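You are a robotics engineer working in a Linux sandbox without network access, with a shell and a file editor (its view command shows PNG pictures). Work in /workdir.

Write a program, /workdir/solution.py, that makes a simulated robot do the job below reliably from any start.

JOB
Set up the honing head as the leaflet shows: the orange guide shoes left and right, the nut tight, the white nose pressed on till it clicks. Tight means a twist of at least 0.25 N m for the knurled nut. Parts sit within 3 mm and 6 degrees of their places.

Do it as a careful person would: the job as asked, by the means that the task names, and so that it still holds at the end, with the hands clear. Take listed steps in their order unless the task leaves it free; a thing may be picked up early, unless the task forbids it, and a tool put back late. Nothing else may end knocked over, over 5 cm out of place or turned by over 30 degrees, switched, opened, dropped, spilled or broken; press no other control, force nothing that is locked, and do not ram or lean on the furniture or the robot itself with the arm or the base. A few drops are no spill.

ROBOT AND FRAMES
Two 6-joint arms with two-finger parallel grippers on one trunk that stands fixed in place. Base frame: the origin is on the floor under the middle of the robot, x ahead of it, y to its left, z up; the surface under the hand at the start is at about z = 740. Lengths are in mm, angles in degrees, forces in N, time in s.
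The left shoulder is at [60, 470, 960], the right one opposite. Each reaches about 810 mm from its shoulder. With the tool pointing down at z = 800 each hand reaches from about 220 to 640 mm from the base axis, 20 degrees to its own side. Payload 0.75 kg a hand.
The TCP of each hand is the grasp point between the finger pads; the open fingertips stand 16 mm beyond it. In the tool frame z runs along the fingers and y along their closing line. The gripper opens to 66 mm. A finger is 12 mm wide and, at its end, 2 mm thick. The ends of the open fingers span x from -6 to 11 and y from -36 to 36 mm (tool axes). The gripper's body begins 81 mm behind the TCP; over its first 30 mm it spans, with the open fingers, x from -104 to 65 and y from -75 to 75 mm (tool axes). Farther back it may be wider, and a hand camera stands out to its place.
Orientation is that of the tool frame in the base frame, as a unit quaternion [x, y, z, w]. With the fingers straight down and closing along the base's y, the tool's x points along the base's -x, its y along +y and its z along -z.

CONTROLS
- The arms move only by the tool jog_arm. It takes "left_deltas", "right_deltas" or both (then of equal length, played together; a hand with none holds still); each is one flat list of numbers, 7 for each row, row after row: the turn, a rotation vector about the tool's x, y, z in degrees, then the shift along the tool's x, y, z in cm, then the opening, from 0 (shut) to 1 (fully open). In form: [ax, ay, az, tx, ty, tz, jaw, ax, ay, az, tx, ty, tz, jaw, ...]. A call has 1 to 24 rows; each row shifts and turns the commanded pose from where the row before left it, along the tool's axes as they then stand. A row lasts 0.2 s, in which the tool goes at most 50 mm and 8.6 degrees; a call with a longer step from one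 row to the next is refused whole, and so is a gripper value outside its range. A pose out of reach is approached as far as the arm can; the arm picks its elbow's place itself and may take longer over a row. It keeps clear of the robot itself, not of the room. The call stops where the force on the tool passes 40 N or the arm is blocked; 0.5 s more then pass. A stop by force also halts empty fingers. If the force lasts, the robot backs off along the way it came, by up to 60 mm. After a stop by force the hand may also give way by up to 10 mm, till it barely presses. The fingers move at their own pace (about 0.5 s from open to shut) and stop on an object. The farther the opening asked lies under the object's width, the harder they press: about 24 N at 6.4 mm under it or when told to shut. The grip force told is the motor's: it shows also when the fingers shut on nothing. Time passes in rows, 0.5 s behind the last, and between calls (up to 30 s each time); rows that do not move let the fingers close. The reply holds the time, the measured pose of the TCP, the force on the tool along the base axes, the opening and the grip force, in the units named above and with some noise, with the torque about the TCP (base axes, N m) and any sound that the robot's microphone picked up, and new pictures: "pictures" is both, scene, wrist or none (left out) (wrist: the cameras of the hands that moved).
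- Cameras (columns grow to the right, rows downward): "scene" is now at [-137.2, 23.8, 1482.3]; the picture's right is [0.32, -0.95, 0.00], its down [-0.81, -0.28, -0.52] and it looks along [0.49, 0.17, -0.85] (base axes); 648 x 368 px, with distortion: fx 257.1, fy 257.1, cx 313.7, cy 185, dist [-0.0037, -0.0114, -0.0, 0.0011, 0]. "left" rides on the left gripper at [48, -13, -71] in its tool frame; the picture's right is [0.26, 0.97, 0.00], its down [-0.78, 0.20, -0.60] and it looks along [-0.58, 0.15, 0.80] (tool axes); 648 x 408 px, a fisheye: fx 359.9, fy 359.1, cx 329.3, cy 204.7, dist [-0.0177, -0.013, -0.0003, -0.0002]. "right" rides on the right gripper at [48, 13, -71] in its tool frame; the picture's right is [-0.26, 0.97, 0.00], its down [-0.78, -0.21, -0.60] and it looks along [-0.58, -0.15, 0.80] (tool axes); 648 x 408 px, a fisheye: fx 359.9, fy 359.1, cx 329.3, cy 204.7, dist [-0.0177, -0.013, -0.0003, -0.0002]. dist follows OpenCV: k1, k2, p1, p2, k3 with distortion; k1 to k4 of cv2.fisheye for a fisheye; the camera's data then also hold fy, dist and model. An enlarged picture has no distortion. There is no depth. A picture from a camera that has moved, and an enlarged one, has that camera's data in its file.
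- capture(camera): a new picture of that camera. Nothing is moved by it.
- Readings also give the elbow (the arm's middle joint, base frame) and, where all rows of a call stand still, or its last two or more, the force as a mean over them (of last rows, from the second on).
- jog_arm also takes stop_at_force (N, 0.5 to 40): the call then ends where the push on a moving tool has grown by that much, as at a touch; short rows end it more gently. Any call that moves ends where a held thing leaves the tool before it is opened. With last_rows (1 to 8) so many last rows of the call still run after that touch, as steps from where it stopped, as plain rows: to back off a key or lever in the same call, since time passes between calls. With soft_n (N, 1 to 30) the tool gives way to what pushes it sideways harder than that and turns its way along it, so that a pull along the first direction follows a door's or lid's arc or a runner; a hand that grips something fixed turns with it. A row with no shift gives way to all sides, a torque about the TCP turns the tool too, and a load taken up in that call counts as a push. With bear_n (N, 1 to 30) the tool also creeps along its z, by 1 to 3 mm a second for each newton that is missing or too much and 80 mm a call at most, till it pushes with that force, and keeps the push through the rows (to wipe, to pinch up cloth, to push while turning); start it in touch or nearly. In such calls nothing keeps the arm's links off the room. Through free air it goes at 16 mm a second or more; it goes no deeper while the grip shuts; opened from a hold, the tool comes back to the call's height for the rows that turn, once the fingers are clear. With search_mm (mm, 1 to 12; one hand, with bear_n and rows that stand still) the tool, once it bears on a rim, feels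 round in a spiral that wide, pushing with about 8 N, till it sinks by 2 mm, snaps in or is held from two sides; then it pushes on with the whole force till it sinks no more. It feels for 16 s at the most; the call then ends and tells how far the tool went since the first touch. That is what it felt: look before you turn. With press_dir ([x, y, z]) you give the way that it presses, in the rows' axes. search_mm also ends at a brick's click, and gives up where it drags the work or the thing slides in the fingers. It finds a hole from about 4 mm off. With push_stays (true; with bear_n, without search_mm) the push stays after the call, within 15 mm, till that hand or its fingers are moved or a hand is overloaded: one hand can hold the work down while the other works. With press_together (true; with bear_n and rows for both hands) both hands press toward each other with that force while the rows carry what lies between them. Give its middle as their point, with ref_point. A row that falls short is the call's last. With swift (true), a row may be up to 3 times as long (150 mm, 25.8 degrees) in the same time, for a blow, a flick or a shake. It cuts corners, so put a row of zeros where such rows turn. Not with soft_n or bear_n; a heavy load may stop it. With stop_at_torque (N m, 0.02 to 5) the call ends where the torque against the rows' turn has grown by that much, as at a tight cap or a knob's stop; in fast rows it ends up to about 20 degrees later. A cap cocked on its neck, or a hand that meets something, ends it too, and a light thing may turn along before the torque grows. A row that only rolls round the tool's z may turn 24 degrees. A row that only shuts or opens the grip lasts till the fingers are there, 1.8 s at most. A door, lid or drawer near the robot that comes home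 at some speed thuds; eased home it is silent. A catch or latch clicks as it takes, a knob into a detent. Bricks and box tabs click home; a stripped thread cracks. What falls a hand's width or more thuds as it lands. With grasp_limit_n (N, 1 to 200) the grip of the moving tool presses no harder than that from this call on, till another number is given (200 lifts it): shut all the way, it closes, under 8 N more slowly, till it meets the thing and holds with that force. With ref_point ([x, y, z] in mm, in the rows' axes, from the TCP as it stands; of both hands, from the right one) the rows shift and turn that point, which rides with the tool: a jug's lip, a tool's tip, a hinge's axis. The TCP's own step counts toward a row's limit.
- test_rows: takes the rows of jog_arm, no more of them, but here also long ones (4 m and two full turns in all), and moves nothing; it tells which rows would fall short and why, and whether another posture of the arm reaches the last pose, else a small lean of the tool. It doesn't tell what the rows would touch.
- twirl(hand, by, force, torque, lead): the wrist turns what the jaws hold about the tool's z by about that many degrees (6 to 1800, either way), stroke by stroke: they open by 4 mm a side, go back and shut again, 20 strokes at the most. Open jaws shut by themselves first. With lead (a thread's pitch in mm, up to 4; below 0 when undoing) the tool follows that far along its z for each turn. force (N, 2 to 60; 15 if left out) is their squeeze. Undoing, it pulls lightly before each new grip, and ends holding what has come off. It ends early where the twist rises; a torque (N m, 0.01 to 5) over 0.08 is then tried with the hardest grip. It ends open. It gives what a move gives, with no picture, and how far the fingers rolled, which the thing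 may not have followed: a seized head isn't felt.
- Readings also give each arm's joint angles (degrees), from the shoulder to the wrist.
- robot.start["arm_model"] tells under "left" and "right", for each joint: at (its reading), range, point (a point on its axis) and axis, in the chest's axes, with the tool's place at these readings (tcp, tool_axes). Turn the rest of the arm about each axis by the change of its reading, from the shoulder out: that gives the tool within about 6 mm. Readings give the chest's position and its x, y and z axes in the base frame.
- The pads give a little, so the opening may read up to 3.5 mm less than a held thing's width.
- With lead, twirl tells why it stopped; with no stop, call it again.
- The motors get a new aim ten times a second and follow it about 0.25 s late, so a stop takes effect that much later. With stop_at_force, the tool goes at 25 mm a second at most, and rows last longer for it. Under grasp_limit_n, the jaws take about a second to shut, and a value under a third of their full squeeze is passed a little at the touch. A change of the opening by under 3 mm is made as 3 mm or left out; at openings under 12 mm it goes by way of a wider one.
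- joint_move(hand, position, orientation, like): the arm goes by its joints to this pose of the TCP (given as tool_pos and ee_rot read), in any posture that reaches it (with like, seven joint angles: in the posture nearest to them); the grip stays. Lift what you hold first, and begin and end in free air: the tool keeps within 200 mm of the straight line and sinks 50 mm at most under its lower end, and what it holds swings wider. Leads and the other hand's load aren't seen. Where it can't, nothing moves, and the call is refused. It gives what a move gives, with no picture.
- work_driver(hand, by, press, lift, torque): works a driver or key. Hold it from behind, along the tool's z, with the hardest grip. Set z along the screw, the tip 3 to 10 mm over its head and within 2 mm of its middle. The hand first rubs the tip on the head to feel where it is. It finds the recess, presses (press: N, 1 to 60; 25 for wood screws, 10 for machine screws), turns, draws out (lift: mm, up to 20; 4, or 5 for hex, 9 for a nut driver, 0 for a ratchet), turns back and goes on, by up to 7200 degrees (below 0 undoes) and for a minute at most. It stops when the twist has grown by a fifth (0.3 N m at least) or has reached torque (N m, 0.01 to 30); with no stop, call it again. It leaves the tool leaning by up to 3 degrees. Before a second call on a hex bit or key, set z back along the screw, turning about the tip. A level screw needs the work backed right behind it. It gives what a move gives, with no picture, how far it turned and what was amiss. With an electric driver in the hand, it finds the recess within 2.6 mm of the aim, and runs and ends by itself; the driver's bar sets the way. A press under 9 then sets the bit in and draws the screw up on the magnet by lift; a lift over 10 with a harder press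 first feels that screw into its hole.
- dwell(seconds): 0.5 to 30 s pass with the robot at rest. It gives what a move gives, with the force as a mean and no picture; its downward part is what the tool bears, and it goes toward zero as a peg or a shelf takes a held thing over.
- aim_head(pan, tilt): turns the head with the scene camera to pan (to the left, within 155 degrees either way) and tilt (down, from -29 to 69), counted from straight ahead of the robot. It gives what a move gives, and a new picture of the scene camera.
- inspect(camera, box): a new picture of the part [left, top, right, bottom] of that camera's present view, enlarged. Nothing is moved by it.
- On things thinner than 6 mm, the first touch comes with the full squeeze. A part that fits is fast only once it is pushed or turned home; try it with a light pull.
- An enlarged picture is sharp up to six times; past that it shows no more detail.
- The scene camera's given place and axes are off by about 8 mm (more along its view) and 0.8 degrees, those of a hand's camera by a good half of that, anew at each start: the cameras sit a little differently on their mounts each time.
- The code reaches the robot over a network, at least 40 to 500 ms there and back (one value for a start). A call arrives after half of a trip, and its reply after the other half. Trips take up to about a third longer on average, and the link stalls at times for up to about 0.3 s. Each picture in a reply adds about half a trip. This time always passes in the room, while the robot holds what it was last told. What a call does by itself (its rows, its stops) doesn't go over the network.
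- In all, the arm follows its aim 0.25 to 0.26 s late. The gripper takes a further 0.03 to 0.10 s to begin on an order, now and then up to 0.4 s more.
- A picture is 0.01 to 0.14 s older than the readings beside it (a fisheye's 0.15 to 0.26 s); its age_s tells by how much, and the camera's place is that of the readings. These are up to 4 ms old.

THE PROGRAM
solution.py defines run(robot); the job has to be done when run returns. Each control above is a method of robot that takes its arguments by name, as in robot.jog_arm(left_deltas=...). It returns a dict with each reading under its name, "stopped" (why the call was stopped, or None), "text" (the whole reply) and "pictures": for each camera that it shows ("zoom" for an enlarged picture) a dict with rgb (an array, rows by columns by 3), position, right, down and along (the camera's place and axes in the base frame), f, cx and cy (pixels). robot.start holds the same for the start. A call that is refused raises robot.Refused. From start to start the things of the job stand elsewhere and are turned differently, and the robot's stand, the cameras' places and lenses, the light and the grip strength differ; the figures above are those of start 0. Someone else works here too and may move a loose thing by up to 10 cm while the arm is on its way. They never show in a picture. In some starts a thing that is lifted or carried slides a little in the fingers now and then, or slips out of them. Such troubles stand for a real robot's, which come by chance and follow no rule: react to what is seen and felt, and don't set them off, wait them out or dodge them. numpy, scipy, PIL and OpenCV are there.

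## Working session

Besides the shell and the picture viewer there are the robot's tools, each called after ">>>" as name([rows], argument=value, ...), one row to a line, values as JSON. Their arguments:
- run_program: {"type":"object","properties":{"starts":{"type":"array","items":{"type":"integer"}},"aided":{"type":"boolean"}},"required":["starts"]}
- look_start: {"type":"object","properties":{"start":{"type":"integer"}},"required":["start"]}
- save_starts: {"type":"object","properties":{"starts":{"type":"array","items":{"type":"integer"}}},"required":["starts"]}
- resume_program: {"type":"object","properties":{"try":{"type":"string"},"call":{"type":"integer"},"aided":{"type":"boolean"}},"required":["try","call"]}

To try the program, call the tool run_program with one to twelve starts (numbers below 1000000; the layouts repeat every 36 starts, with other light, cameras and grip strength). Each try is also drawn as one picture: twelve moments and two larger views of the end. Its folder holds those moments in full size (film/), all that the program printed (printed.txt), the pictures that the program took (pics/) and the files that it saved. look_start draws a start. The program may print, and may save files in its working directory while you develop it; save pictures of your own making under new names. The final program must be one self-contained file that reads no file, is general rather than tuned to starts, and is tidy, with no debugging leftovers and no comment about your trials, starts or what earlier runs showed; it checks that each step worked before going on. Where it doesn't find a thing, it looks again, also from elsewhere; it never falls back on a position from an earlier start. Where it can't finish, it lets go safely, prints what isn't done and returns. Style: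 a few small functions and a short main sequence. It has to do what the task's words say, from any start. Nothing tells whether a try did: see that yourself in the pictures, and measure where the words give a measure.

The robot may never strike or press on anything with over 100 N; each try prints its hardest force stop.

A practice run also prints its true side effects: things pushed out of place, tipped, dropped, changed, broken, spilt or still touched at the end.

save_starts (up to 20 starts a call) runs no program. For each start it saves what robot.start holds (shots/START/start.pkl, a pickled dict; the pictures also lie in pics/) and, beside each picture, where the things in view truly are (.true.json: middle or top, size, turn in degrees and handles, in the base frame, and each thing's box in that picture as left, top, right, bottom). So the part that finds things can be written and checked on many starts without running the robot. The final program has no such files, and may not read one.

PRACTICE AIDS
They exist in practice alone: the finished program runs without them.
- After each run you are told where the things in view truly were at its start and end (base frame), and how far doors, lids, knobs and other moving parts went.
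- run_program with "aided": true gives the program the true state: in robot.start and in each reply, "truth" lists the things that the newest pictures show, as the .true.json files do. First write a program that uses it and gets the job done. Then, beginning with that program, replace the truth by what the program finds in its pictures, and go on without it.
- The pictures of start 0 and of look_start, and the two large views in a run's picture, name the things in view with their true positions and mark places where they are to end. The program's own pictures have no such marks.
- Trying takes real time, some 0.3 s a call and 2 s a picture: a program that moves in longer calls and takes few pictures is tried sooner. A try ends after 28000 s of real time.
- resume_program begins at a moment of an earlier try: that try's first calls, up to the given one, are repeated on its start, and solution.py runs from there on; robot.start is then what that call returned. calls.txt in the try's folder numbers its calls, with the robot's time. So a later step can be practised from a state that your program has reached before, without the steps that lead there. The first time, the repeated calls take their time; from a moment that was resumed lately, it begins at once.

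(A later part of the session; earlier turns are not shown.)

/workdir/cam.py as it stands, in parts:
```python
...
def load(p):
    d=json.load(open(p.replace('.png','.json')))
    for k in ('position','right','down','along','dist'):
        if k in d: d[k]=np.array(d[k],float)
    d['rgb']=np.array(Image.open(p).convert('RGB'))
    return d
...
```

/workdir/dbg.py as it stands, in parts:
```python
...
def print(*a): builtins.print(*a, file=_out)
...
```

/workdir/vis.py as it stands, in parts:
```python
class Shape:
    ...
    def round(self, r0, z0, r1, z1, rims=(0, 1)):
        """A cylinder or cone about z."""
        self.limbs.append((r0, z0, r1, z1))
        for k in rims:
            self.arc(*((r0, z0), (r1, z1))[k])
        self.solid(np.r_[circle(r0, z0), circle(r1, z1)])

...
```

```bash
cd /workdir && cat e17.py e18.py dbg.py mk.sh dev.py ck.py; cat v/f2.py
```

```text
import traceback
def axis_torque(cell):
    L = cell.left; r = L.reply
    F = np.array(r['left_wrist_force']); M = np.array(r['left_moment'])
    tcp = apply(L.hand, [0, 0, -16])
    return M[2] + np.cross(tcp - cell.stand[:3, 3], F)[2] / 1000


def nut_truth(cell):
    t = cell.robot.last.get('truth')
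    if not t: return None
    t = t if isinstance(t, list) else t['things']
    return [(x['yaw'], x['centre'][2]) for x in t if 'nut' in x['name']]


def tighten(cell, nut):
    left = cell.left
    left.lower(cell.over(nut, THREAD_TOP - 4), 2.5, left.held[:3, 3])
    cell.park(cell.right)
    z, start = THREAD_TOP, BEARING
    def at(azimuth):
        return cell.stand @ spin(-heading(cell.stand[:, 0])) @ aim(azimuth, 32, [0, 0, z + 5.5])
    seated = False
    for stroke in range(26):
        if not seated:
            try:
                left.sweep([at(a) for a in np.arange(start - 7.5, -86, -7.5)], stop_at_torque=0.3, pictures='wrist')
            except Stopped as e:
                seated = 'torque' in str(e)
            print('STROKE', stroke, round(heading(left.hand[:, 2]), 1), 'T', round(axis_torque(cell), 2), 'roll', round(left.roll_torque, 2), left.reply['left_wrist_force'], left.width, nut_truth(cell))
        else:
            for a in np.arange(start, -84, -4):
                step = left.reading_for(at(a - 4)) @ inv(left.reading_for(at(a)))
                left.jog([step @ left.command], pictures='wrist')
                print('INC', a - 4, round(heading(left.hand[:, 2]), 1), 'T', round(axis_torque(cell), 2), 'roll', round(left.roll_torque, 2), left.reply['left_wrist_force'], left.width, nut_truth(cell))
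            seated += 1
        left.grip(54); left.held = None
        left.jog([], 2, pictures='wrist'); print('opened', nut_truth(cell))
        if seated > 1: break
        start = 5
        left.sweep([at(a) for a in np.arange(heading(left.hand[:, 2]) + 7.5, start, 7.5)] + [at(start)])
        picture = cell.view(left, nut.ends(nut.pose))
        guess = cell.stand @ shift(z=z - 0.3)
        T, s = locate([picture], NUT, guess, guess[:3, 3], nut.belief(guess, 1, 1, 1), 2, cell.things(nut))
        nut.pose = T; z = min(z, T[2, 3] - TABLE + 0.3); print('  nut z', T[2, 3] - TABLE)
        left.settle(at(start), 1.5, 1.5)
        left.grip(0)
    left.move(shift(z=60) @ left.hand, 15)


def mount(cell, part):
    left = cell.left
    for attempt in range(3):
        try:
            cell.scan()
            cell.fetch(part); break
        except Trouble as t:
            print('TROUBLE', t)
            for a in cell.arms:
                a.grip(50); a.held = None
    cell.thread(part)
    checkpoint(cell, f'threaded{cell.parts.index(part)}')
    if part.shape is NUT:
        tighten(cell, part)
    else:
        cell.let_down(part)
    if part.shape is NOSE:
        left.move(left.hand @ shift(z=-30))
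        cell.check(part, cell.arms)
        cell.press(part, 20)
    left.move(left.hand @ shift(z=-50))
    if part.shape is not SPRING:
        cell.check(part, cell.arms if part.shape is not NUT else [left])
    part.pose, part.seated = cell.stand @ part.seat, True


def run(robot):
    x = robot.start['left_tool_pos'][0]
    robot = Counting(robot)
    cell = Cell(robot); survey(cell); L, R = cell.arms
    VERBOSE[0] = True
    first = abs(x - 324.2) < 0.15 or abs(x - 323.7) < 0.15
    for k in range(7) if first else range(7, 12):
        try:
            mount(cell, cell.parts[k])
        except Exception as e:
            print('FAILED', k, traceback.format_exc())
            if not isinstance(e, Trouble): break
            for a in cell.arms:
                a.grip(60); a.held = None
        checkpoint(cell, f'done{k}')


import traceback
def run(robot):
    x = robot.start['left_tool_pos'][0]
    rng = np.random.default_rng(int(x * 10))
    robot = Counting(robot)
    cell = Cell(robot); survey(cell); L, R = cell.arms
    cell.scan()
    data = []
    for k in (1, 3, 5, 2, 4, 6, 7, 8, 11, 10):
        part = cell.parts[k]
        try:
            arm, grip = max(((a, g) for a in cell.arms for g in part.grips((30, 35))), key=lambda p: cell.ease(p[0], part, part.pose, p[1]))
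            arm.jaw = part.opening(grip)
            cell.travel(arm, part.pose @ grip @ shift(z=-90))
            if part.fixture:
                shape, T = (RACK, cell.rack) if part.fixture == "rack" else (HOLDER, cell.holder)
                arm.sight(arm.picture(apply(part.pose, [[0, 0, 20]]), 85), shape, T, cell.things(shape))
            cell.look(arm, part, 8 if part.fixture else 25)
            arm.move(part.pose @ grip @ shift(z=-30))
            cell.look(arm, part, 6)
            arm.move(shift(z=5) @ part.pose @ grip)
            arm.settle(part.pose @ grip, 1.5, 2)
            arm.grip(0)
            w = arm.width
            h = rng.uniform(25, 60)
            if part.fixture: arm.rise(shift(z=14) @ arm.hand, 7)
            arm.move(shift(z=h) @ part.pose @ grip, stride=8, hold=0)
            if k in (2, 4, 6):
                h = [35, 50, 150][k // 2 - 1]
                cell.travel(arm, shift(330 + 25 * k, -300 + 50 * k, TABLE + h) @ spin(heading(part.pose[:, 0])) @ grip)
            arm.jaw = min(66, w + 5)
            arm.jog([shift(z=6 * i) @ arm.command for i in (1, 2, 3)], 3)
            at = arm.hand
            part.pose = part.fixture = None
            arm.jaw = 66
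            arm.move(shift(z=60) @ at @ shift(z=-50))
            p1 = arm.picture([np.r_[at[:2, 3], TABLE]], 130)
            T = shift(z=60) @ at @ shift(z=-50, y=60 * np.sign(at[1, 1] * -arm.shoulder[1] + 1e-9) * -1)
            arm.move(arm.within_reach(T))
            p2 = arm.picture([np.r_[at[:2, 3], TABLE]], 130)
            p3 = cell.overview()
            t = robot.last['truth']
            view = robot.capture(camera='scene')['pictures']['scene']
            v = apply(inv(camera_pose(view)), np.r_[at[:2, 3], TABLE]); c = np.array([view['cx'], view['cy']]) + view['f'] * v[:2] / v[2]
            p4 = Picture(robot.inspect(camera='scene', box=[int(a) for a in (c[0] - 54, c[1] - 31, c[0] + 54, c[1] + 31)])['pictures']['zoom'])
            print('DROP', k, part.name, round(h), at[:3, 3])
            data.append(dict(k=k, at=at, truth=t, pics=[dict(k=p.k, T=p.T, h=int(p.rgb.sum()), cover=[(a.width, b) for a, b in p.cover]) for p in (p1, p2, p3, p4)],
                             stand=cell.stand, rack=cell.rack, holder=cell.holder, poses=[p.pose for p in cell.parts]))
            pickle.dump(data, open('drops.pkl', 'wb'))
        except Exception as e:
            print('FAILED', k, traceback.format_exc())
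            for a in cell.arms:
                a.grip(60); a.held = None
            cell.overview()


import time, pickle, os
import builtins
_out = open('log.txt', 'w', buffering=1)
say = builtins.print
def print(*a): builtins.print(*a, file=_out)
np.set_printoptions(precision=2, suppress=True, linewidth=200)
_locate, _count = locate, [0]
def overlay(pic, items):
    im = (255 * (pic.rgb / 255) ** 0.7).astype(np.uint8)
    for (shape, T, others), c in zip(items, [(255, 0, 255), (0, 255, 255), (255, 255, 0)] * 5):
        P, _ = pic.visible(shape, T, others)
        for u in pic.project(apply(T, P))[0] if len(P) else []:
            cv2.circle(im, tuple(int(a) for a in np.round(u * 16)), 13, c, -1, cv2.LINE_AA, 4)
    return im
def locate(pictures, shape, guess, about, information, radius, others=(), turns=(0,), depths=(0,)):
    t = time.process_time()
    T, score = _locate(pictures, shape, guess, about, information, radius, others, turns, depths)
    _count[0] += 1
    name = next((k for k, v in globals().items() if v is shape), 'HEAD' if isinstance(shape, Assembly) else '?')
    print(f'  L{_count[0]} {name} s={score:.2f} r={radius:.0f} d={apply(T @ inv(guess), about) - about} w={np.degrees(gap(guess, T)[3:])} {time.process_time() - t:.1f}s')
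    pickle.dump(dict(name=name, T=T, guess=guess, members=[(next(k for k, v in globals().items() if v is a), b) for a, b in getattr(shape, 'members', [])], pics=[dict(T=p.T, k=p.k, h=int(p.rgb.sum()), cover=[(getattr(a, 'width', None), b) for a, b in p.cover]) for p in pictures],
                     others=[(next(k for k, v in globals().items() if v is a), b) for a, b in others]), open(f'L{_count[0]:03d}.pkl', 'wb'))
    for k, pic in enumerate(pictures):
        cv2.imwrite(f'L{_count[0]:03d}{"abc"[k]}.jpg', overlay(pic, [(shape, T, others)])[..., ::-1], [1, 88])
    return T, score
_jog = Arm.jog
VERBOSE = [False]
LOG = []
def jog(self, path, hold=2, **options):
    c0, r0, s0 = self.command, self.read, self.slack
    try: r = _jog(self, path, hold, **options)
    except Stopped as e:
        print(f"    {self.side[0]} #{self.robot.n} STOPPED at {self.hand[:3, 3].round(1)} F {self.reply[self.side + '_wrist_force']} w {self.width}", e); raise
    for l in r['text'].splitlines():
        if l.startswith('heard'): print('   HEARD', self.robot.n, l)
    c = (path or [c0])[-1]
    LOG.append(dict(side=self.side, t=r['t'], c0=c0, c=c, r0=r0, read=self.read, q=self.joints, s0=s0, n=len(path), F=r[self.side + '_wrist_force'], M=r[self.side + '_moment'], w=self.width))
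    if r['stopped'] or VERBOSE[0]:
        print(f"    {self.side[0]} #{self.robot.n} at {self.hand[:3, 3].round(1)} cmd {gap(c0, c)[:3].round(1)} s {(self.slack / PLAY).round(1)} F {r[self.side + '_wrist_force']} {self.push} w {self.width}", r['stopped'] or '')
    return r
Arm.jog = jog
_settle = Arm.settle
def settle(self, goal, *a, **k):
    t = self.reply['t']; n = self.robot.n
    ok = _settle(self, goal, *a, **k)
    g = gap(self.hand, goal)
    print(f"  settle {self.side[0]} {ok} calls {self.robot.n - n} #{self.robot.n} miss {g[:3]} {np.degrees(g[3:]).round(1)} q {self.joints.round()}")
    return ok
Arm.settle = settle
_lower = Arm.lower
def lower(self, goal, *a, **k):
    n = self.robot.n
    ok = _lower(self, goal, *a, **k)
    g = gap(self.hand, goal)
    print(f"  lower {self.side[0]} {ok} calls {self.robot.n - n} #{self.robot.n} miss {g[:3]} {np.degrees(g[3:]).round(1)} push {self.push}")
    return ok
Arm.lower = lower
class Counting:
    def __init__(s, robot): s._r = robot; s.n = 0; s.start = robot.start; s.Refused = robot.Refused; s.truth = {}
    def __getattr__(s, name):
        def f(**k):
            s.n += 1
            r = getattr(s._r, name)(**k); s.last = r
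            return r
        return f
def truth(robot, name):
    t = robot.start['truth']
    return [x for x in (t if isinstance(t, list) else t['things']) if x['name'] == name]
def plain(o):
    return {k: v for k, v in o.__dict__.items() if v is None or isinstance(v, (np.ndarray, float, int, bool, str))}
def checkpoint(cell, tag):
    st = {k: v for k, v in cell.robot.start.items() if k != 'pictures'}
    st['pictures'] = {k: {a: b for a, b in v.items() if a != 'rgb'} for k, v in cell.robot.start['pictures'].items()}
    d = dict(n=cell.robot.n, start=st, cell=plain(cell), arms=[plain(a) for a in cell.arms], parts=[plain(p) for p in cell.parts])
    pickle.dump(d, open(f'ck_{tag}.pkl', 'wb')); print('CHECKPOINT', tag, 'call', cell.robot.n, 't', cell.robot.last['t'] if 't' in cell.robot.last else '')
def restore(robot, blob):
    import base64, zlib
    d = pickle.loads(zlib.decompress(base64.b64decode(blob)))
    now = robot.start; robot.start = d['start']; robot.n = d['n']
    cell = Cell(robot); cell.__dict__.update(d['cell'])
    for a, s in zip(cell.arms, d['arms']): a.__dict__.update(s); a.reply = now
    for q, p in zip(cell.parts, d['parts']):
        q.pose, q.fixture, q.seated = p['pose'], p['fixture'], p['seated']
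    return cell
_init, _k = Picture.__init__, [0]
def init(self, data):
    _init(self, data); self.k = _k[0]; _k[0] += 1
Picture.__init__ = init
_fs = fingers_shape
def fingers_shape(width):
    s = _fs(width); s.width = width; return s
#!/bin/bash
cd /workdir; cat kin.py vis.py shapes.py arm.py "${@:1:$#-1}" dbg.py "${@: -1}" > solution.py; cd v; python3 -c "import runpy;runpy.run_path(\"../solution.py\")"
import json,glob,pickle,sys
from PIL import Image
for f in ('kin.py','vis.py','shapes.py'): exec(open('/workdir/'+f).read())
np.set_printoptions(precision=2,suppress=True,linewidth=200)
def loadpic(p):
    d=json.load(open(p.replace('.png','.json')));d['rgb']=np.array(Image.open(p).convert('RGB'));return Picture(d)
def draw(pic,items,up=1,others=()):
    im=cv2.resize(pic.rgb,None,fx=up,fy=up,interpolation=cv2.INTER_CUBIC)
    for (shape,T),c in zip(items,[(255,0,255),(0,255,255),(255,255,0),(0,255,0)]*5):
        P,_=pic.visible(shape,T,[o for o in list(items)+list(others) if o[1] is not T])
        if len(P):
            for u in (pic.project(apply(T,P))[0]+0.5)*up-0.5: cv2.circle(im,tuple(np.round(u*16).astype(int)),12,c,-1,cv2.LINE_AA,4)
    return im
def sheet(out,ims,cols=3,scale=1):
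    ims=[cv2.resize(i,None,fx=scale,fy=scale,interpolation=cv2.INTER_AREA) for i in ims]
    h=max(i.shape[0] for i in ims);w=max(i.shape[1] for i in ims);M=np.zeros((h*((len(ims)+cols-1)//cols),w*cols,3),np.uint8)
    for k,i in enumerate(ims): M[k//cols*h:k//cols*h+i.shape[0],k%cols*w:k%cols*w+i.shape[1]]=i
    Image.fromarray(M).save(out)
def fitdims(build,dims,free,views,widths=(6,4,3,2,1.5,1,1),info=None,prior=1.0):
    """views: list of [picture,T]; joint fit of poses and dims"""
    dims=dict(dims);info=belief(30,10) if info is None else info
    for width in widths:
      for it in range(2):
        n=len(free)+6*len(views);H=np.zeros((n,n));g=np.zeros(n);H[:len(free),:len(free)]=np.eye(len(free))/prior**2;sc=[]
        for i,(pic,T) in enumerate(views):
            kw=getattr(pic,'kw',{})
            if i==0 or kw: S=build(**{**dims,**kw});Sd=[build(**{**dims,**kw,k:dims[k]+0.004}) for k in free]
            eye=apply(inv(T),pic.T[:3,3]);P,t=S.edges(eye);W=apply(T,P)
            keep=pic.inside(pic.project(W)[0])&~S.hides(eye,P,-0.12)
            for o,at in pic.cover: keep&=~o.hides(apply(inv(at),pic.T[:3,3]),apply(inv(at),W),0.3)
            D=[(s.edges(eye)[0][keep]-P[keep])/0.004@T[:3,:3].T if len(s.edges(eye)[0])==len(P) else 0*P[keep] for s in Sd]
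            W=W[keep];px,v=pic.project(W);N=pic.normals(W,t[keep]@T[:3,:3].T);miss,st=pic.steps(px,N,int(2.5*width)+4)
            like=st*np.exp(-.5*(miss/width)**2);sh=like/(like.sum(1,keepdims=True)+.15)
            sl=(np.c_[N,-(N*v[:,:2]).sum(1)/v[:,2]]*pic.f/v[:,2:])@pic.T[:3,:3].T
            J=np.c_[np.array([(d*sl).sum(1) for d in D]).reshape(len(free),len(W)).T,sl,np.cross(W-T[:3,3],sl)]
            ix=np.r_[np.arange(len(free)),len(free)+6*i+np.arange(6)]
            H[np.ix_(ix,ix)]+=(J.T*sh.sum(1))@J/width**2;g[ix]+=J.T@(sh*miss).sum(1)/width**2
            H[np.ix_(ix[-6:],ix[-6:])]+=info
            sc.append((st*np.exp(-.5*(miss/1.5)**2)).max(1).mean())
        x=np.linalg.solve(H,g)*1.3
        for k,d in zip(free,x): dims[k]+=d
        for i,v in enumerate(views): v[1]=twist(x[len(free)+6*i:][:6],v[1][:3,3])@v[1]
    print({k:round(float(v),2) for k,v in dims.items()},np.array(sc))
    return dims
def fitmulti(build,dims,free,groups,widths=(4,3,2,1.5,1,1,1),prior=1.0,its=2):
    """groups: list of [pictures,T,others]; one pose for each group"""
    dims=dict(dims);info=belief(30,10);nf=len(free)
    for width in widths:
      for it in range(its):
        n=nf+6*len(groups);H=np.zeros((n,n));g=np.zeros(n);H[:nf,:nf]=np.eye(nf)/prior**2;sc=[]
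        S=build(**dims);Sd=[build(**{**dims,k:dims[k]+0.002}) for k in free]
        for i,(pics,T,others) in enumerate(groups):
          ix=np.r_[np.arange(nf),nf+6*i+np.arange(6)];H[np.ix_(ix[-6:],ix[-6:])]+=info
          for pic in pics:
            eye=apply(inv(T),pic.T[:3,3]);P,t=S.edges(eye);W=apply(T,P)
            keep=pic.inside(pic.project(W)[0])&~S.hides(eye,P,-0.12)
            for o,at in [*pic.cover,*others]: keep&=~o.hides(apply(inv(at),pic.T[:3,3]),apply(inv(at),W),0.3)
            D=[(s.edges(eye)[0][keep]-P[keep])/0.002@T[:3,:3].T if len(s.edges(eye)[0])==len(P) else 0*P[keep] for s in Sd]
            W=W[keep];px,v=pic.project(W);N=pic.normals(W,t[keep]@T[:3,:3].T);miss,st=pic.steps(px,N,int(2.5*width)+4)
            like=st*np.exp(-.5*(miss/width)**2);sh=like/(like.sum(1,keepdims=True)+.15)
            sl=(np.c_[N,-(N*v[:,:2]).sum(1)/v[:,2]]*pic.f/v[:,2:])@pic.T[:3,:3].T
            J=np.c_[np.array([(d*sl).sum(1) for d in D]).reshape(nf,len(W)).T,sl,np.cross(W-T[:3,3],sl)]
            H[np.ix_(ix,ix)]+=(J.T*sh.sum(1))@J/width**2;g[ix]+=J.T@(sh*miss).sum(1)/width**2
            sc.append((st*np.exp(-.5*(miss/1.5)**2)).max(1).mean())
        x=np.linalg.solve(H,g)*1.3
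        for k,d in zip(free,x): dims[k]+=d
        for i,v in enumerate(groups): v[1]=twist(x[nf+6*i:][:6],v[1][:3,3])@v[1]
    print({k:round(float(v),2) for k,v in dims.items()},np.array(sc))
    return dims
def loadfit(run,n):
    """pictures, pose, others of a locate call"""
    d=pickle.load(open(f'{run}/L{n:03d}.pkl','rb')); files=sorted(glob.glob(run+'/pics/*_zoom.png'),key=lambda f:int(f.split('/')[-1].split('_')[0])); pics=[]
    for q in d['pics']:
        p=loadpic(files[q['k']+1]) if 'h' not in q else next(p for p in (loadpic(f) for f in files[q['k']:q['k']+3]) if int(p.rgb.sum())==q['h']); p.T=q['T']; p.cover=[(PALM if w is None else fingers_shape(w),T) for w,T in q['cover']]; pics.append(p)
    return [pics,d['T'],[(globals()[a],T) for a,T in d['others']]]
def loadrec(run,q):
    files=sorted(glob.glob(run+'/pics/*_zoom.png'),key=lambda f:int(f.split('/')[-1].split('_')[0]))
    p=next(p for p in (loadpic(f) for f in files[max(0,q['k']-1):q['k']+3]) if int(p.rgb.sum())==q['h']); p.T=q['T']; p.cover=[(PALM if w is None else fingers_shape(w),T) for w,T in q['cover']]
    return p
import sys,base64,zlib,pickle
b=open(sys.argv[1],'rb').read()
open('/workdir/state.py','w').write('\nSTATE = '+repr(base64.b64encode(zlib.compress(b)).decode())+'\n');print('call',pickle.loads(b)['n'])
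exec(open('/workdir/dev.py').read())
BEARING=-40
exec(open('/workdir/cell.py').read())
import time
def tilt(d): return pose(rot([0,np.radians(d),0]),[0,0,0])
def attitudes(part):
    step=480/part.shape.span
    for slope in np.linspace(0,180,2*int(90/(1.5*step))+3):
        if slope>90.1 and part.shape not in (CONE,NOSE): break
        for yaw in np.linspace(0,360,int(360*np.sin(np.radians(slope))/step)+1,endpoint=False):
            for roll in (0,) if part.round else range(0,360,45):
                yield spin(yaw)@tilt(slope)@spin(roll)
def spot(picture,part,place,radius,others,verbose=False):
    shape=part.shape; found=[]
    t=time.process_time()
    for R in attitudes(part):
        R=R@shift(*-shape.middle)
        height=-apply(R,shape.cloud)[:,2].min()
        eye=picture.T[:3,3]
        T=shift(*place)@shift(z=height+4)@R
        found+=candidates(picture,shape,T,np.eye(3,2),radius,count=2)
    found.sort(key=lambda f:-f[1])
    t1=time.process_time()
    fits=[]
    for T,v in found[:150]:
        about=apply(T,shape.middle)
        T2,s=refine([picture],shape,T,T,about,part.belief(T,10,10,20),others,(8,4,2))
        fits.append((T2,s,v))
    fits.sort(key=lambda f:-f[1])
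    out=[]
    for T,s,v in fits[:30]:
        about=apply(T,shape.middle)
        T,s=refine([picture],shape,T,T,about,part.belief(T,10,10,20),others,(3,2,1.5,1))
        n=len(picture.visible(shape,T,others)[0]); cov=picture.cover; picture.cover=[]; n0=len(picture.visible(shape,T)[0]); picture.cover=cov
        out.append((T,s,v,n,n0))
    out.sort(key=lambda f:-f[1]*np.sqrt(f[3]/max(f[4],1)))
    print(len(found),round(t1-t,1),round(time.process_time()-t1,1),[(round(f[1],2),round(float(f[2]),2),f[3],f[4],apply(f[0],shape.middle).round().tolist(),round(lean(f[0]))) for f in out[:3]])
    return out[0]
if __name__=='__main__':
  parts=make_parts()
  for s in map(int,sys.argv[1:]):
    run=f'runs/026_start{s}'; D=pickle.load(open(run+'/drops.pkl','rb')); ims=[]
    for d in D:
        part=parts[d['k']]
        others=[(STAND,d['stand']),(RACK,d['rack']),(HOLDER,d['holder'])]+[(p.shape,T) for p,T in zip(parts,d['poses']) if T is not None]
        for j in (0,):
            pic=loadrec(run,d['pics'][j])
            print(s,part.name,end=' ')
            T=spot(pic,part,np.r_[d['at'][:2,3],TABLE],60,others)[0]
            ims.append(draw(pic,[(part.shape,T)],others=others))
    sheet(f'v/s{s}.png',ims,5,0.6)
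```

```bash
cd /workdir && ls runs | tail -12; for s in 3 7; do echo == $s; grep -E "^(STROKE|INC|gripped nut|  nut z|opened)" runs/025_start$s/log.txt | cut -c1-150 | tail -42; done
```

```text
023_start5
024_start0
024_start3
024_start7
025_start0
025_start3
025_start5
025_start7
026_start1
026_start2
026_start4
026_start7
== 3
STROKE 11 -84.7 T 0.23 roll -0.1 [-10.9, 4.6, -0.5] 37.9 [(-72.0, 869.0)]
opened [(-72.0, 869.0)]
  nut z 122.4105292847488
STROKE 12 -85.0 T 0.24 roll -0.09 [-14.8, 9.1, 1.5] 37.9 [(-161.0, 868.0)]
opened [(-161.0, 868.0)]
  nut z 122.23697522876478
STROKE 13 -84.3 T 0.21 roll -0.11 [-11.3, 4.3, -0.7] 37.9 [(109.0, 868.0)]
opened [(109.0, 868.0)]
  nut z 121.81802522574401
STROKE 14 -84.0 T 0.24 roll -0.04 [-11.4, 5.8, -0.8] 37.9 [(19.0, 868.0)]
opened [(19.0, 868.0)]
  nut z 121.44774183804611
STROKE 15 -84.7 T 0.23 roll -0.12 [-12.4, 6.0, 0.2] 37.9 [(-71.0, 867.0)]
opened [(-71.0, 867.0)]
  nut z 121.25803281273397
STROKE 16 -52.1 T -0.21 roll -0.07 [6.8, -3.4, 3.1] 38.2 [(-125.0, 867.0)]
opened [(-125.0, 867.0)]
  nut z 121.05155407010511
INC 1 2.3 T 0.71 roll 0.55 [1.2, -3.8, 4.7] 38.4 [(-125.0, 867.0)]
INC -3 -1.0 T 0.77 roll 0.47 [2.7, -5.2, 7.4] 38.6 [(-125.0, 867.0)]
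INC -7 -5.0 T 0.8 roll 0.48 [-0.8, -2.9, 8.3] 38.6 [(-125.0, 867.0)]
INC -11 -9.1 T 0.59 roll 0.29 [-3.4, -1.2, 8.1] 37.9 [(-125.0, 867.0)]
INC -15 -12.6 T 0.7 roll 0.35 [-4.7, 0.4, 10.1] 37.7 [(-125.0, 867.0)]
INC -19 -16.5 T 0.86 roll 0.55 [-8.9, 3.6, 11.5] 37.4 [(-125.0, 867.0)]
INC -23 -20.2 T 0.89 roll 0.57 [-11.3, 5.4, 12.5] 37.4 [(-126.0, 867.0)]
INC -27 -25.3 T 0.31 roll 0.2 [-5.5, 3.0, 9.0] 37.9 [(-126.0, 867.0)]
INC -31 -29.8 T 0.49 roll 0.43 [-7.5, 6.0, 6.1] 38.4 [(-126.0, 867.0)]
INC -35 -33.8 T 0.75 roll 0.53 [-2.8, 0.8, 8.7] 38.6 [(-126.0, 867.0)]
INC -39 -37.4 T 0.5 roll 0.35 [-5.8, 5.1, 9.7] 38.4 [(-126.0, 867.0)]
INC -43 -41.8 T 0.61 roll 0.35 [-15.0, 11.6, 9.1] 37.9 [(-126.0, 867.0)]
INC -47 -46.2 T 0.78 roll 0.5 [-14.2, 10.8, 10.4] 37.4 [(-126.0, 867.0)]
INC -51 -50.0 T 0.18 roll 0.1 [-17.7, 14.9, 4.4] 37.9 [(-126.0, 867.0)]
INC -55 -54.2 T 0.31 roll 0.13 [-18.9, 16.2, 3.7] 37.9 [(-126.0, 867.0)]
INC -59 -58.4 T 0.41 roll 0.35 [-15.2, 12.2, 5.6] 38.2 [(-126.0, 867.0)]
INC -63 -61.9 T 0.94 roll 0.58 [-20.9, 15.0, 3.6] 38.6 [(-126.0, 867.0)]
INC -67 -65.9 T 0.89 roll 0.51 [-22.6, 17.3, 3.9] 38.6 [(-127.0, 867.0)]
INC -71 -70.6 T 0.69 roll 0.23 [-23.8, 18.8, 6.5] 38.2 [(-127.0, 867.0)]
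INC -75 -74.9 T 0.9 roll 0.32 [-28.4, 21.5, 6.5] 37.7 [(-127.0, 867.0)]
INC -79 -78.7 T 0.35 roll 0.01 [-25.4, 19.5, 6.1] 37.9 [(-127.0, 867.0)]
INC -83 -82.9 T 0.46 roll 0.09 [-25.6, 19.9, 4.0] 37.9 [(-127.0, 867.0)]
INC -87 -87.3 T 0.59 roll 0.16 [-29.1, 20.3, 4.7] 38.2 [(-127.0, 867.0)]
opened [(-127.0, 867.0)]
== 7
STROKE 11 -84.9 T 0.24 roll 0.0 [-12.2, 6.8, -0.3] 38.0 [(-73.0, 869.0)]
opened [(-73.0, 869.0)]
  nut z 122.39316397128368
STROKE 12 -85.3 T 0.2 roll -0.13 [-12.7, 7.3, 0.0] 38.0 [(-163.0, 868.0)]
opened [(-163.0, 868.0)]
  nut z 122.19605229704814
STROKE 13 -85.4 T 0.18 roll -0.13 [-13.9, 6.8, -2.7] 38.0 [(107.0, 868.0)]
opened [(107.0, 868.0)]
  nut z 121.89458437924839
STROKE 14 -85.3 T 0.2 roll -0.14 [-15.0, 8.2, -1.3] 38.0 [(17.0, 868.0)]
opened [(17.0, 868.0)]
  nut z 121.5088845780524
STROKE 15 -85.3 T 0.2 roll -0.12 [-13.3, 6.5, 0.0] 38.0 [(-73.0, 867.0)]
opened [(-73.0, 867.0)]
  nut z 120.98252925973486
STROKE 16 -46.2 T -0.05 roll -0.0 [1.7, -0.7, 2.7] 38.3 [(-116.0, 867.0)]
opened [(-116.0, 867.0)]
  nut z 121.09318574079032
INC 1 2.8 T 0.42 roll 0.22 [5.6, -9.8, 2.5] 38.9 [(-116.0, 867.0)]
INC -3 -1.1 T 0.33 roll 0.12 [7.0, -9.8, 2.2] 38.9 [(-116.0, 867.0)]
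INC -7 -6.1 T 0.1 roll -0.1 [9.0, -10.6, 0.7] 38.3 [(-116.0, 867.0)]
INC -11 -9.8 T 0.38 roll 0.17 [9.6, -10.7, 0.1] 38.0 [(-116.0, 867.0)]
INC -15 -14.2 T 0.58 roll 0.4 [10.8, -12.1, -0.3] 38.3 [(-117.0, 867.0)]
INC -19 -18.6 T 0.61 roll 0.41 [9.3, -12.1, -0.1] 38.6 [(-117.0, 867.0)]
INC -23 -22.5 T 0.48 roll 0.36 [9.3, -10.7, 0.3] 38.9 [(-117.0, 867.0)]
INC -27 -26.8 T 0.36 roll 0.21 [8.5, -8.7, 0.1] 38.9 [(-117.0, 867.0)]
INC -31 -30.6 T 0.26 roll 0.13 [9.5, -9.6, -0.3] 38.9 [(-117.0, 867.0)]
INC -35 -35.0 T 0.14 roll 0.05 [11.2, -10.6, -0.8] 38.6 [(-117.0, 867.0)]
INC -39 -38.6 T 0.14 roll 0.01 [10.4, -9.7, 0.3] 38.0 [(-117.0, 867.0)]
INC -43 -42.6 T 0.45 roll 0.3 [5.1, -4.0, 0.6] 38.0 [(-117.0, 867.0)]
INC -47 -47.1 T 0.36 roll 0.27 [-2.8, 1.6, -0.4] 38.3 [(-119.0, 867.0)]
INC -51 -51.6 T 0.21 roll 0.24 [-5.7, 4.0, 0.2] 38.9 [(-119.0, 867.0)]
INC -55 -55.3 T 0.43 roll 0.32 [-8.5, 5.3, -0.2] 38.9 [(-119.0, 867.0)]
INC -59 -59.1 T 0.41 roll 0.27 [-11.8, 8.8, 0.8] 38.9 [(-119.0, 867.0)]
INC -63 -63.2 T 0.33 roll 0.14 [-12.3, 9.0, -0.1] 38.9 [(-119.0, 867.0)]
INC -67 -67.2 T 0.25 roll 0.09 [-11.6, 7.7, 0.0] 38.6 [(-119.0, 867.0)]
INC -71 -70.8 T 0.09 roll -0.09 [-12.4, 8.9, -0.7] 38.3 [(-119.0, 867.0)]
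INC -75 -75.1 T 0.49 roll 0.32 [-13.1, 10.1, -0.1] 38.0 [(-119.0, 867.0)]
INC -79 -78.9 T 0.62 roll 0.53 [-13.6, 8.1, -0.5] 38.6 [(-119.0, 867.0)]
INC -83 -83.2 T 0.56 roll 0.38 [-15.6, 9.4, 0.1] 38.9 [(-119.0, 867.0)]
INC -87 -87.0 T 0.39 roll 0.37 [-10.5, 6.6, -0.7] 38.9 [(-119.0, 867.0)]
opened [(-119.0, 867.0)]
```

View /workdir/v/s1.png

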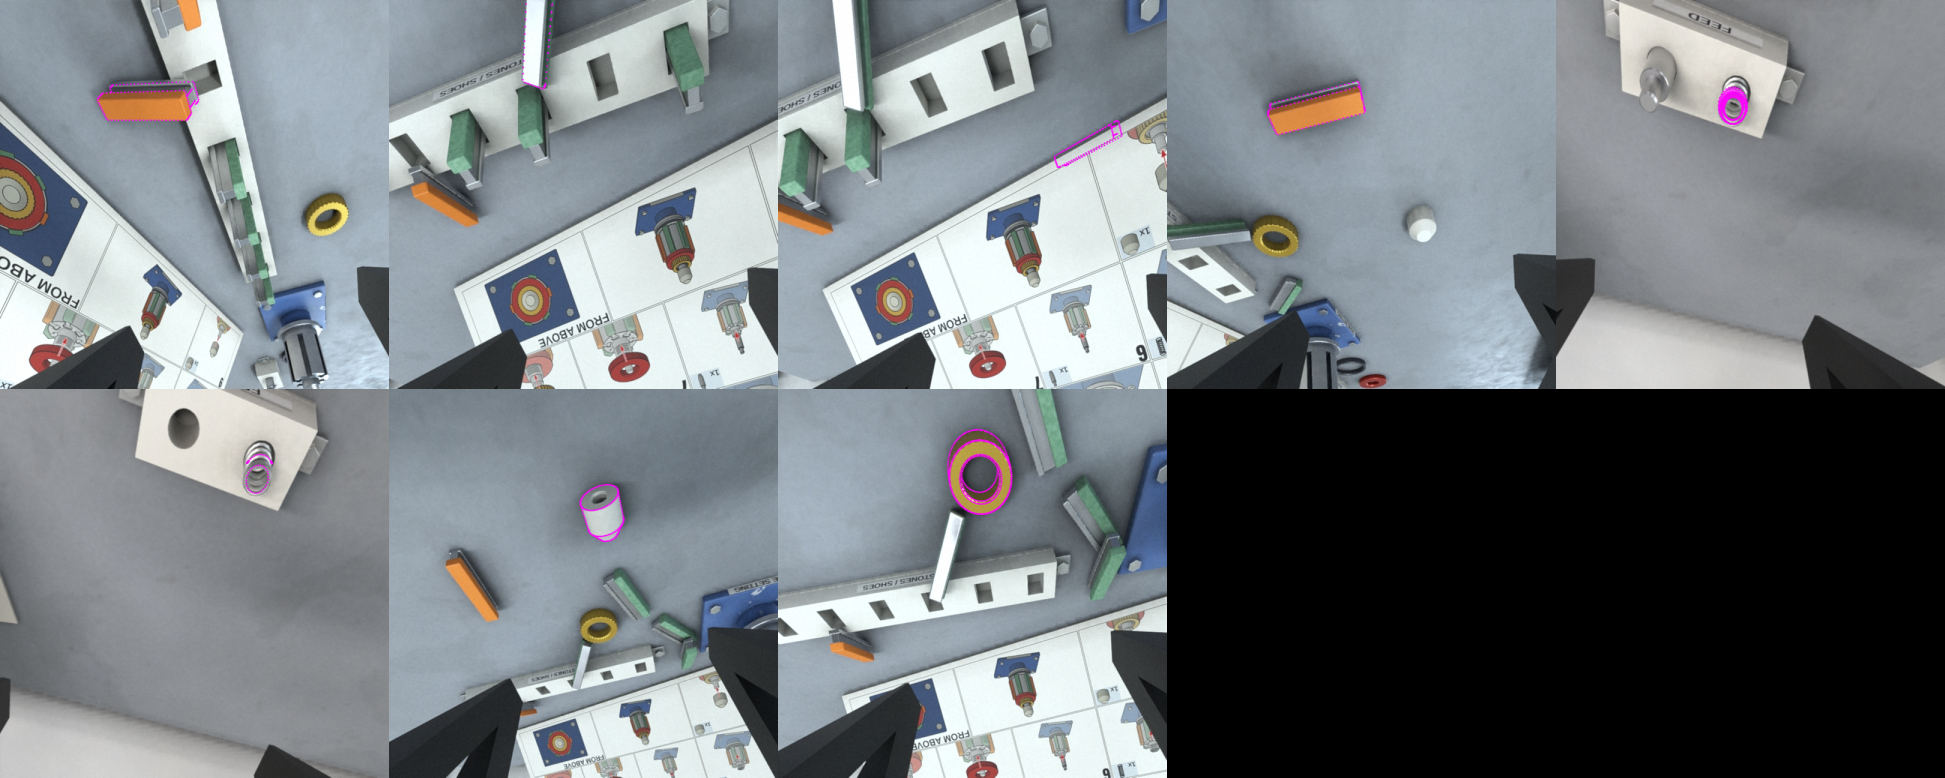

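```bash
cd /workdir && cat runs/025_start*/log.txt | grep -E "^  L[0-9]+ " | awk '{split($3,a,"="); n[$2]++; s[$2]=s[$2]" "a[2]} END{for(k in n) print k, n[k], s[k]}' | python3 -c "
import sys,numpy as np
for l in sys.stdin:
    w=l.split(); v=np.array(w[2:],float); print(w[0],w[1],np.percentile(v,[0,5,25,50,75]).round(2))
"; grep -h -E "STOPPED|^down|^CHECK" runs/025_start*/log.txt runs/026_start*/log.txt | cut -c1-190; python3 -c "
import pickle
s=pickle.load(open('shots/0/start.pkl','rb')); print(s['arm_model']['left']['range'])"
```

```text
NUT 56 [0.58 0.66 0.7  0.72 0.73]
RED 27 [0.13 0.77 0.84 0.87 0.89]
RACK 6 [0.92 0.92 0.92 0.92 0.93]
STONE 99 [0.74 0.79 0.84 0.87 0.89]
NOSE 34 [0.56 0.64 0.76 0.82 0.88]
HOLDER 5 [0.82 0.82 0.84 0.85 0.87]
SPRING 20 [0.62 0.63 0.67 0.68 0.7 ]
BLACK 19 [0.02 0.63 0.74 0.78 0.82]
CONE 25 [0.65 0.67 0.72 0.79 0.83]
HEAD 180 [0.36 0.65 0.69 0.75 0.79]
? 24 [0.6  0.62 0.75 0.96 0.98]
CHECKPOINT threaded0 call 53 t 
CHECK black ring [ 0.15 -0.02  1.29] [-0.13 -0.84  0.  ] 0.70287405483823 [0.7  0.7  0.59 0.57 0.3  0.31 0.28 0.27 0.19 0.18 0.16 0.15 0.12 0.11 0.1  0.09 0.09 0.08 0.08 0.07 0.07 0.07 0.07 
CHECKPOINT done0 call 77 t 
down [360.66 -38.77 739.64] 0.47052205116742696
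CHECKPOINT threaded1 call 158 t 
CHECK guide shoe [-0.03  0.41  2.16] [ 0.12 -0.19 -0.08] 0.9810939062945396 [0.97 0.98 0.98 0.36 0.33 0.27 0.39 0.37 0.28 0.31 0.28 0.28 0.23 0.19 0.18 0.19 0.19 0.21 0.25 0.19 0.25 0.22 0.2
CHECKPOINT done1 call 168 t 
down [361.04 -39.97 742.02] 0.3012732967278574
CHECKPOINT threaded2 call 250 t 
CHECK guide shoe [0.01 0.78 1.32] [0.38 0.11 0.32] 0.9381172728499896 [0.94 0.94 0.72 0.49 0.44 0.44 0.42 0.44 0.39 0.36 0.36 0.34 0.35 0.35 0.39 0.39 0.36 0.33 0.33 0.29 0.31 0.29 0.26 0.26
CHECKPOINT done2 call 267 t 
down [359.44 -38.66 741.  ] 0.23223545388365202
CHECKPOINT threaded3 call 348 t 
CHECK stone [-0.01 -0.03  1.06] [-0.48 -0.16  1.02] 0.7887879674995798 [0.79 0.75 0.48 0.36 0.35 0.35 0.33 0.22 0.22 0.19 0.22 0.2  0.19 0.18 0.13 0.16 0.12 0.16 0.13 0.13 0.13 0.13 0.15 0.1
CHECKPOINT done3 call 360 t 
down [361.68 -38.84 740.34] 1.7733442454964592
    l #424 STOPPED at [358.7 -45.6 822.8] F [0.9, -0.9, 1.5] w 0.0 stopped in row 7 (left hand): the held thing left the tool; the commanded pose is now the measured one
CHECKPOINT threaded4 call 462 t 
CHECK stone [ 0.02 -0.05  1.38] [-0.07  0.26 -0.03] 0.8400387601529925 [0.84 0.84 0.75 0.33 0.36 0.24 0.23 0.24 0.22 0.2  0.21 0.24 0.23 0.19 0.15 0.16 0.14 0.15 0.14 0.13 0.13 0.12 0.12 0.1
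CHECKPOINT done4 call 478 t 
down [361.46 -38.85 741.69] 0.29167323801384054
CHECKPOINT threaded5 call 556 t 
CHECK stone [-0.31 -0.2   1.02] [-0.18 -0.14 -0.64] 0.776415373851144 [0.77 0.78 0.61 0.51 0.47 0.41 0.4  0.38 0.41 0.36 0.38 0.32 0.29 0.28 0.35 0.34 0.33 0.31 0.31 0.29 0.3  0.3  0.3  0.31
CHECKPOINT done5 call 575 t 
down [361.03 -38.16 741.53] 0.8267729735826655
CHECKPOINT threaded6 call 653 t 
CHECK stone [-0.33  0.09  1.26] [-0.32 -0.12  0.31] 0.7860353252791373 [0.78 0.79 0.56 0.44 0.41 0.43 0.41 0.43 0.42 0.39 0.33 0.36 0.37 0.34 0.29 0.29 0.31 0.29 0.31 0.28 0.27 0.24 0.25 0.2
CHECKPOINT done6 call 674 t 
CHECKPOINT threaded7 call 67 t 
CHECKPOINT done7 call 78 t 111.5
CHECKPOINT threaded8 call 123 t 
CHECK feed cone [-0.37  0.06  1.16] [ 0.21  0.19 -0.  ] 0.7121409284925827 [0.71 0.71 0.39 0.28 0.24 0.2  0.2  0.18 0.16 0.17 0.17 0.15 0.13 0.13 0.12 0.12 0.11 0.11 0.13 0.13]
CHECKPOINT done8 call 138 t 
CHECKPOINT threaded9 call 186 t 
CHECK red ring [ 0.16 -0.29 -0.81] [-0.11  0.06  0.  ] 0.7972078793878479 [0.8  0.39 0.2  0.17 0.29 0.22 0.13 0.11 0.13 0.12 0.11 0.11 0.12]
CHECKPOINT done9 call 196 t 
CHECKPOINT threaded10 call 248 t 
    l #368 STOPPED at [544.6  38.4 869.5] F [6.8, -3.4, 3.1] w 38.2 stopped in row 10 (left hand): the torque grew by the amount asked; the commanded pose is now the measured one
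CHECK nut [ 0.66  0.06 -0.73] [ 0.06 -1.17  0.  ] 0.5965087452752841 [0.6  0.42 0.25 0.23 0.22 0.24 0.24 0.2 ]
CHECKPOINT done10 call 402 t 
down [362.03 -18.36 739.36] 1.0781784190885964
CHECKPOINT threaded11 call 491 t 
CHECK nose [ 0.15 -0.    1.83] [-0.37 -1.64 -0.  ] 0.5588753290365923 [0.56 0.56 0.56 0.21 0.2  0.18 0.19 0.18]
CHECK nose [-0.31  0.06  0.76] [-0.06 -1.58 -0.  ] 0.5868313622315854 [0.58 0.59 0.26 0.28 0.21 0.18 0.2  0.18]
CHECKPOINT done11 call 526 t 
CHECKPOINT threaded7 call 64 t 
CHECKPOINT done7 call 77 t 112.5
    l #99 STOPPED at [606.4 230.6 827.2] F [-1.9, 2.2, 0.4] w 0.0 stopped in row 4 (left hand): the held thing left the tool; the commanded pose is now the measured one
CHECKPOINT threaded8 call 150 t 
CHECK feed cone [ 0.24 -0.32  1.3 ] [ 0.02 -0.19  0.  ] 0.7255361217264216 [0.73 0.73 0.67 0.22 0.19 0.17 0.15 0.14 0.12 0.15 0.15 0.12 0.11 0.11 0.12 0.11 0.11 0.09 0.1  0.09]
CHECKPOINT done8 call 164 t 
    l #193 STOPPED at [512.6 218.7 793.8] F [2.9, -1.3, -0.5] w 0.0 stopped in row 8 (left hand): the held thing left the tool; the commanded pose is now the measured one
CHECKPOINT threaded9 call 233 t 
CHECK red ring [ 0.16  0.52 -0.86] [-0.23  0.17 -0.  ] 0.7645292280053007 [0.76 0.3  0.19 0.18 0.29 0.22 0.13 0.12 0.14 0.14 0.14 0.13 0.13]
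CHECKPOINT done9 call 244 t 
CHECKPOINT threaded10 call 292 t 
    l #410 STOPPED at [536.3  58.1 867.6] F [1.7, -0.7, 2.7] w 38.3 stopped in row 9 (left hand): the torque grew by the amount asked; the commanded pose is now the measured one
CHECK nut [-0.29 -0.09 -0.77] [-0.44  0.75 -0.  ] 0.5768633981358222 [0.58 0.4  0.26 0.22 0.24 0.28 0.26 0.21]
CHECKPOINT done10 call 446 t 
down [361.63 -18.28 738.39] 1.3755511900393476
CHECKPOINT threaded11 call 523 t 
CHECK nose [0.35 0.44 1.67] [-0.64  0.1  -0.  ] 0.7777346358273604 [0.78 0.78 0.78 0.2  0.2  0.17 0.16 0.17]
CHECK nose [-0.13  0.34  0.4 ] [-0.45  0.6  -0.  ] 0.7772150190506574 [0.78 0.78 0.23 0.21 0.18 0.16 0.17 0.16]
CHECKPOINT done11 call 551 t 
    r #140 STOPPED at [ 424.9 -101.1  838.8] F [-0.4, -1.1, 0.7] w 0.0 stopped in row 6 (right hand): the held thing left the tool; the commanded pose is now the measured one
[[-175.0, 175.0], [-104.0, 70.0], [0.0, 0.0], [2.0, 178.0], [-175.0, 175.0], [-105.0, 126.0], [-175.0, 175.0]]
```

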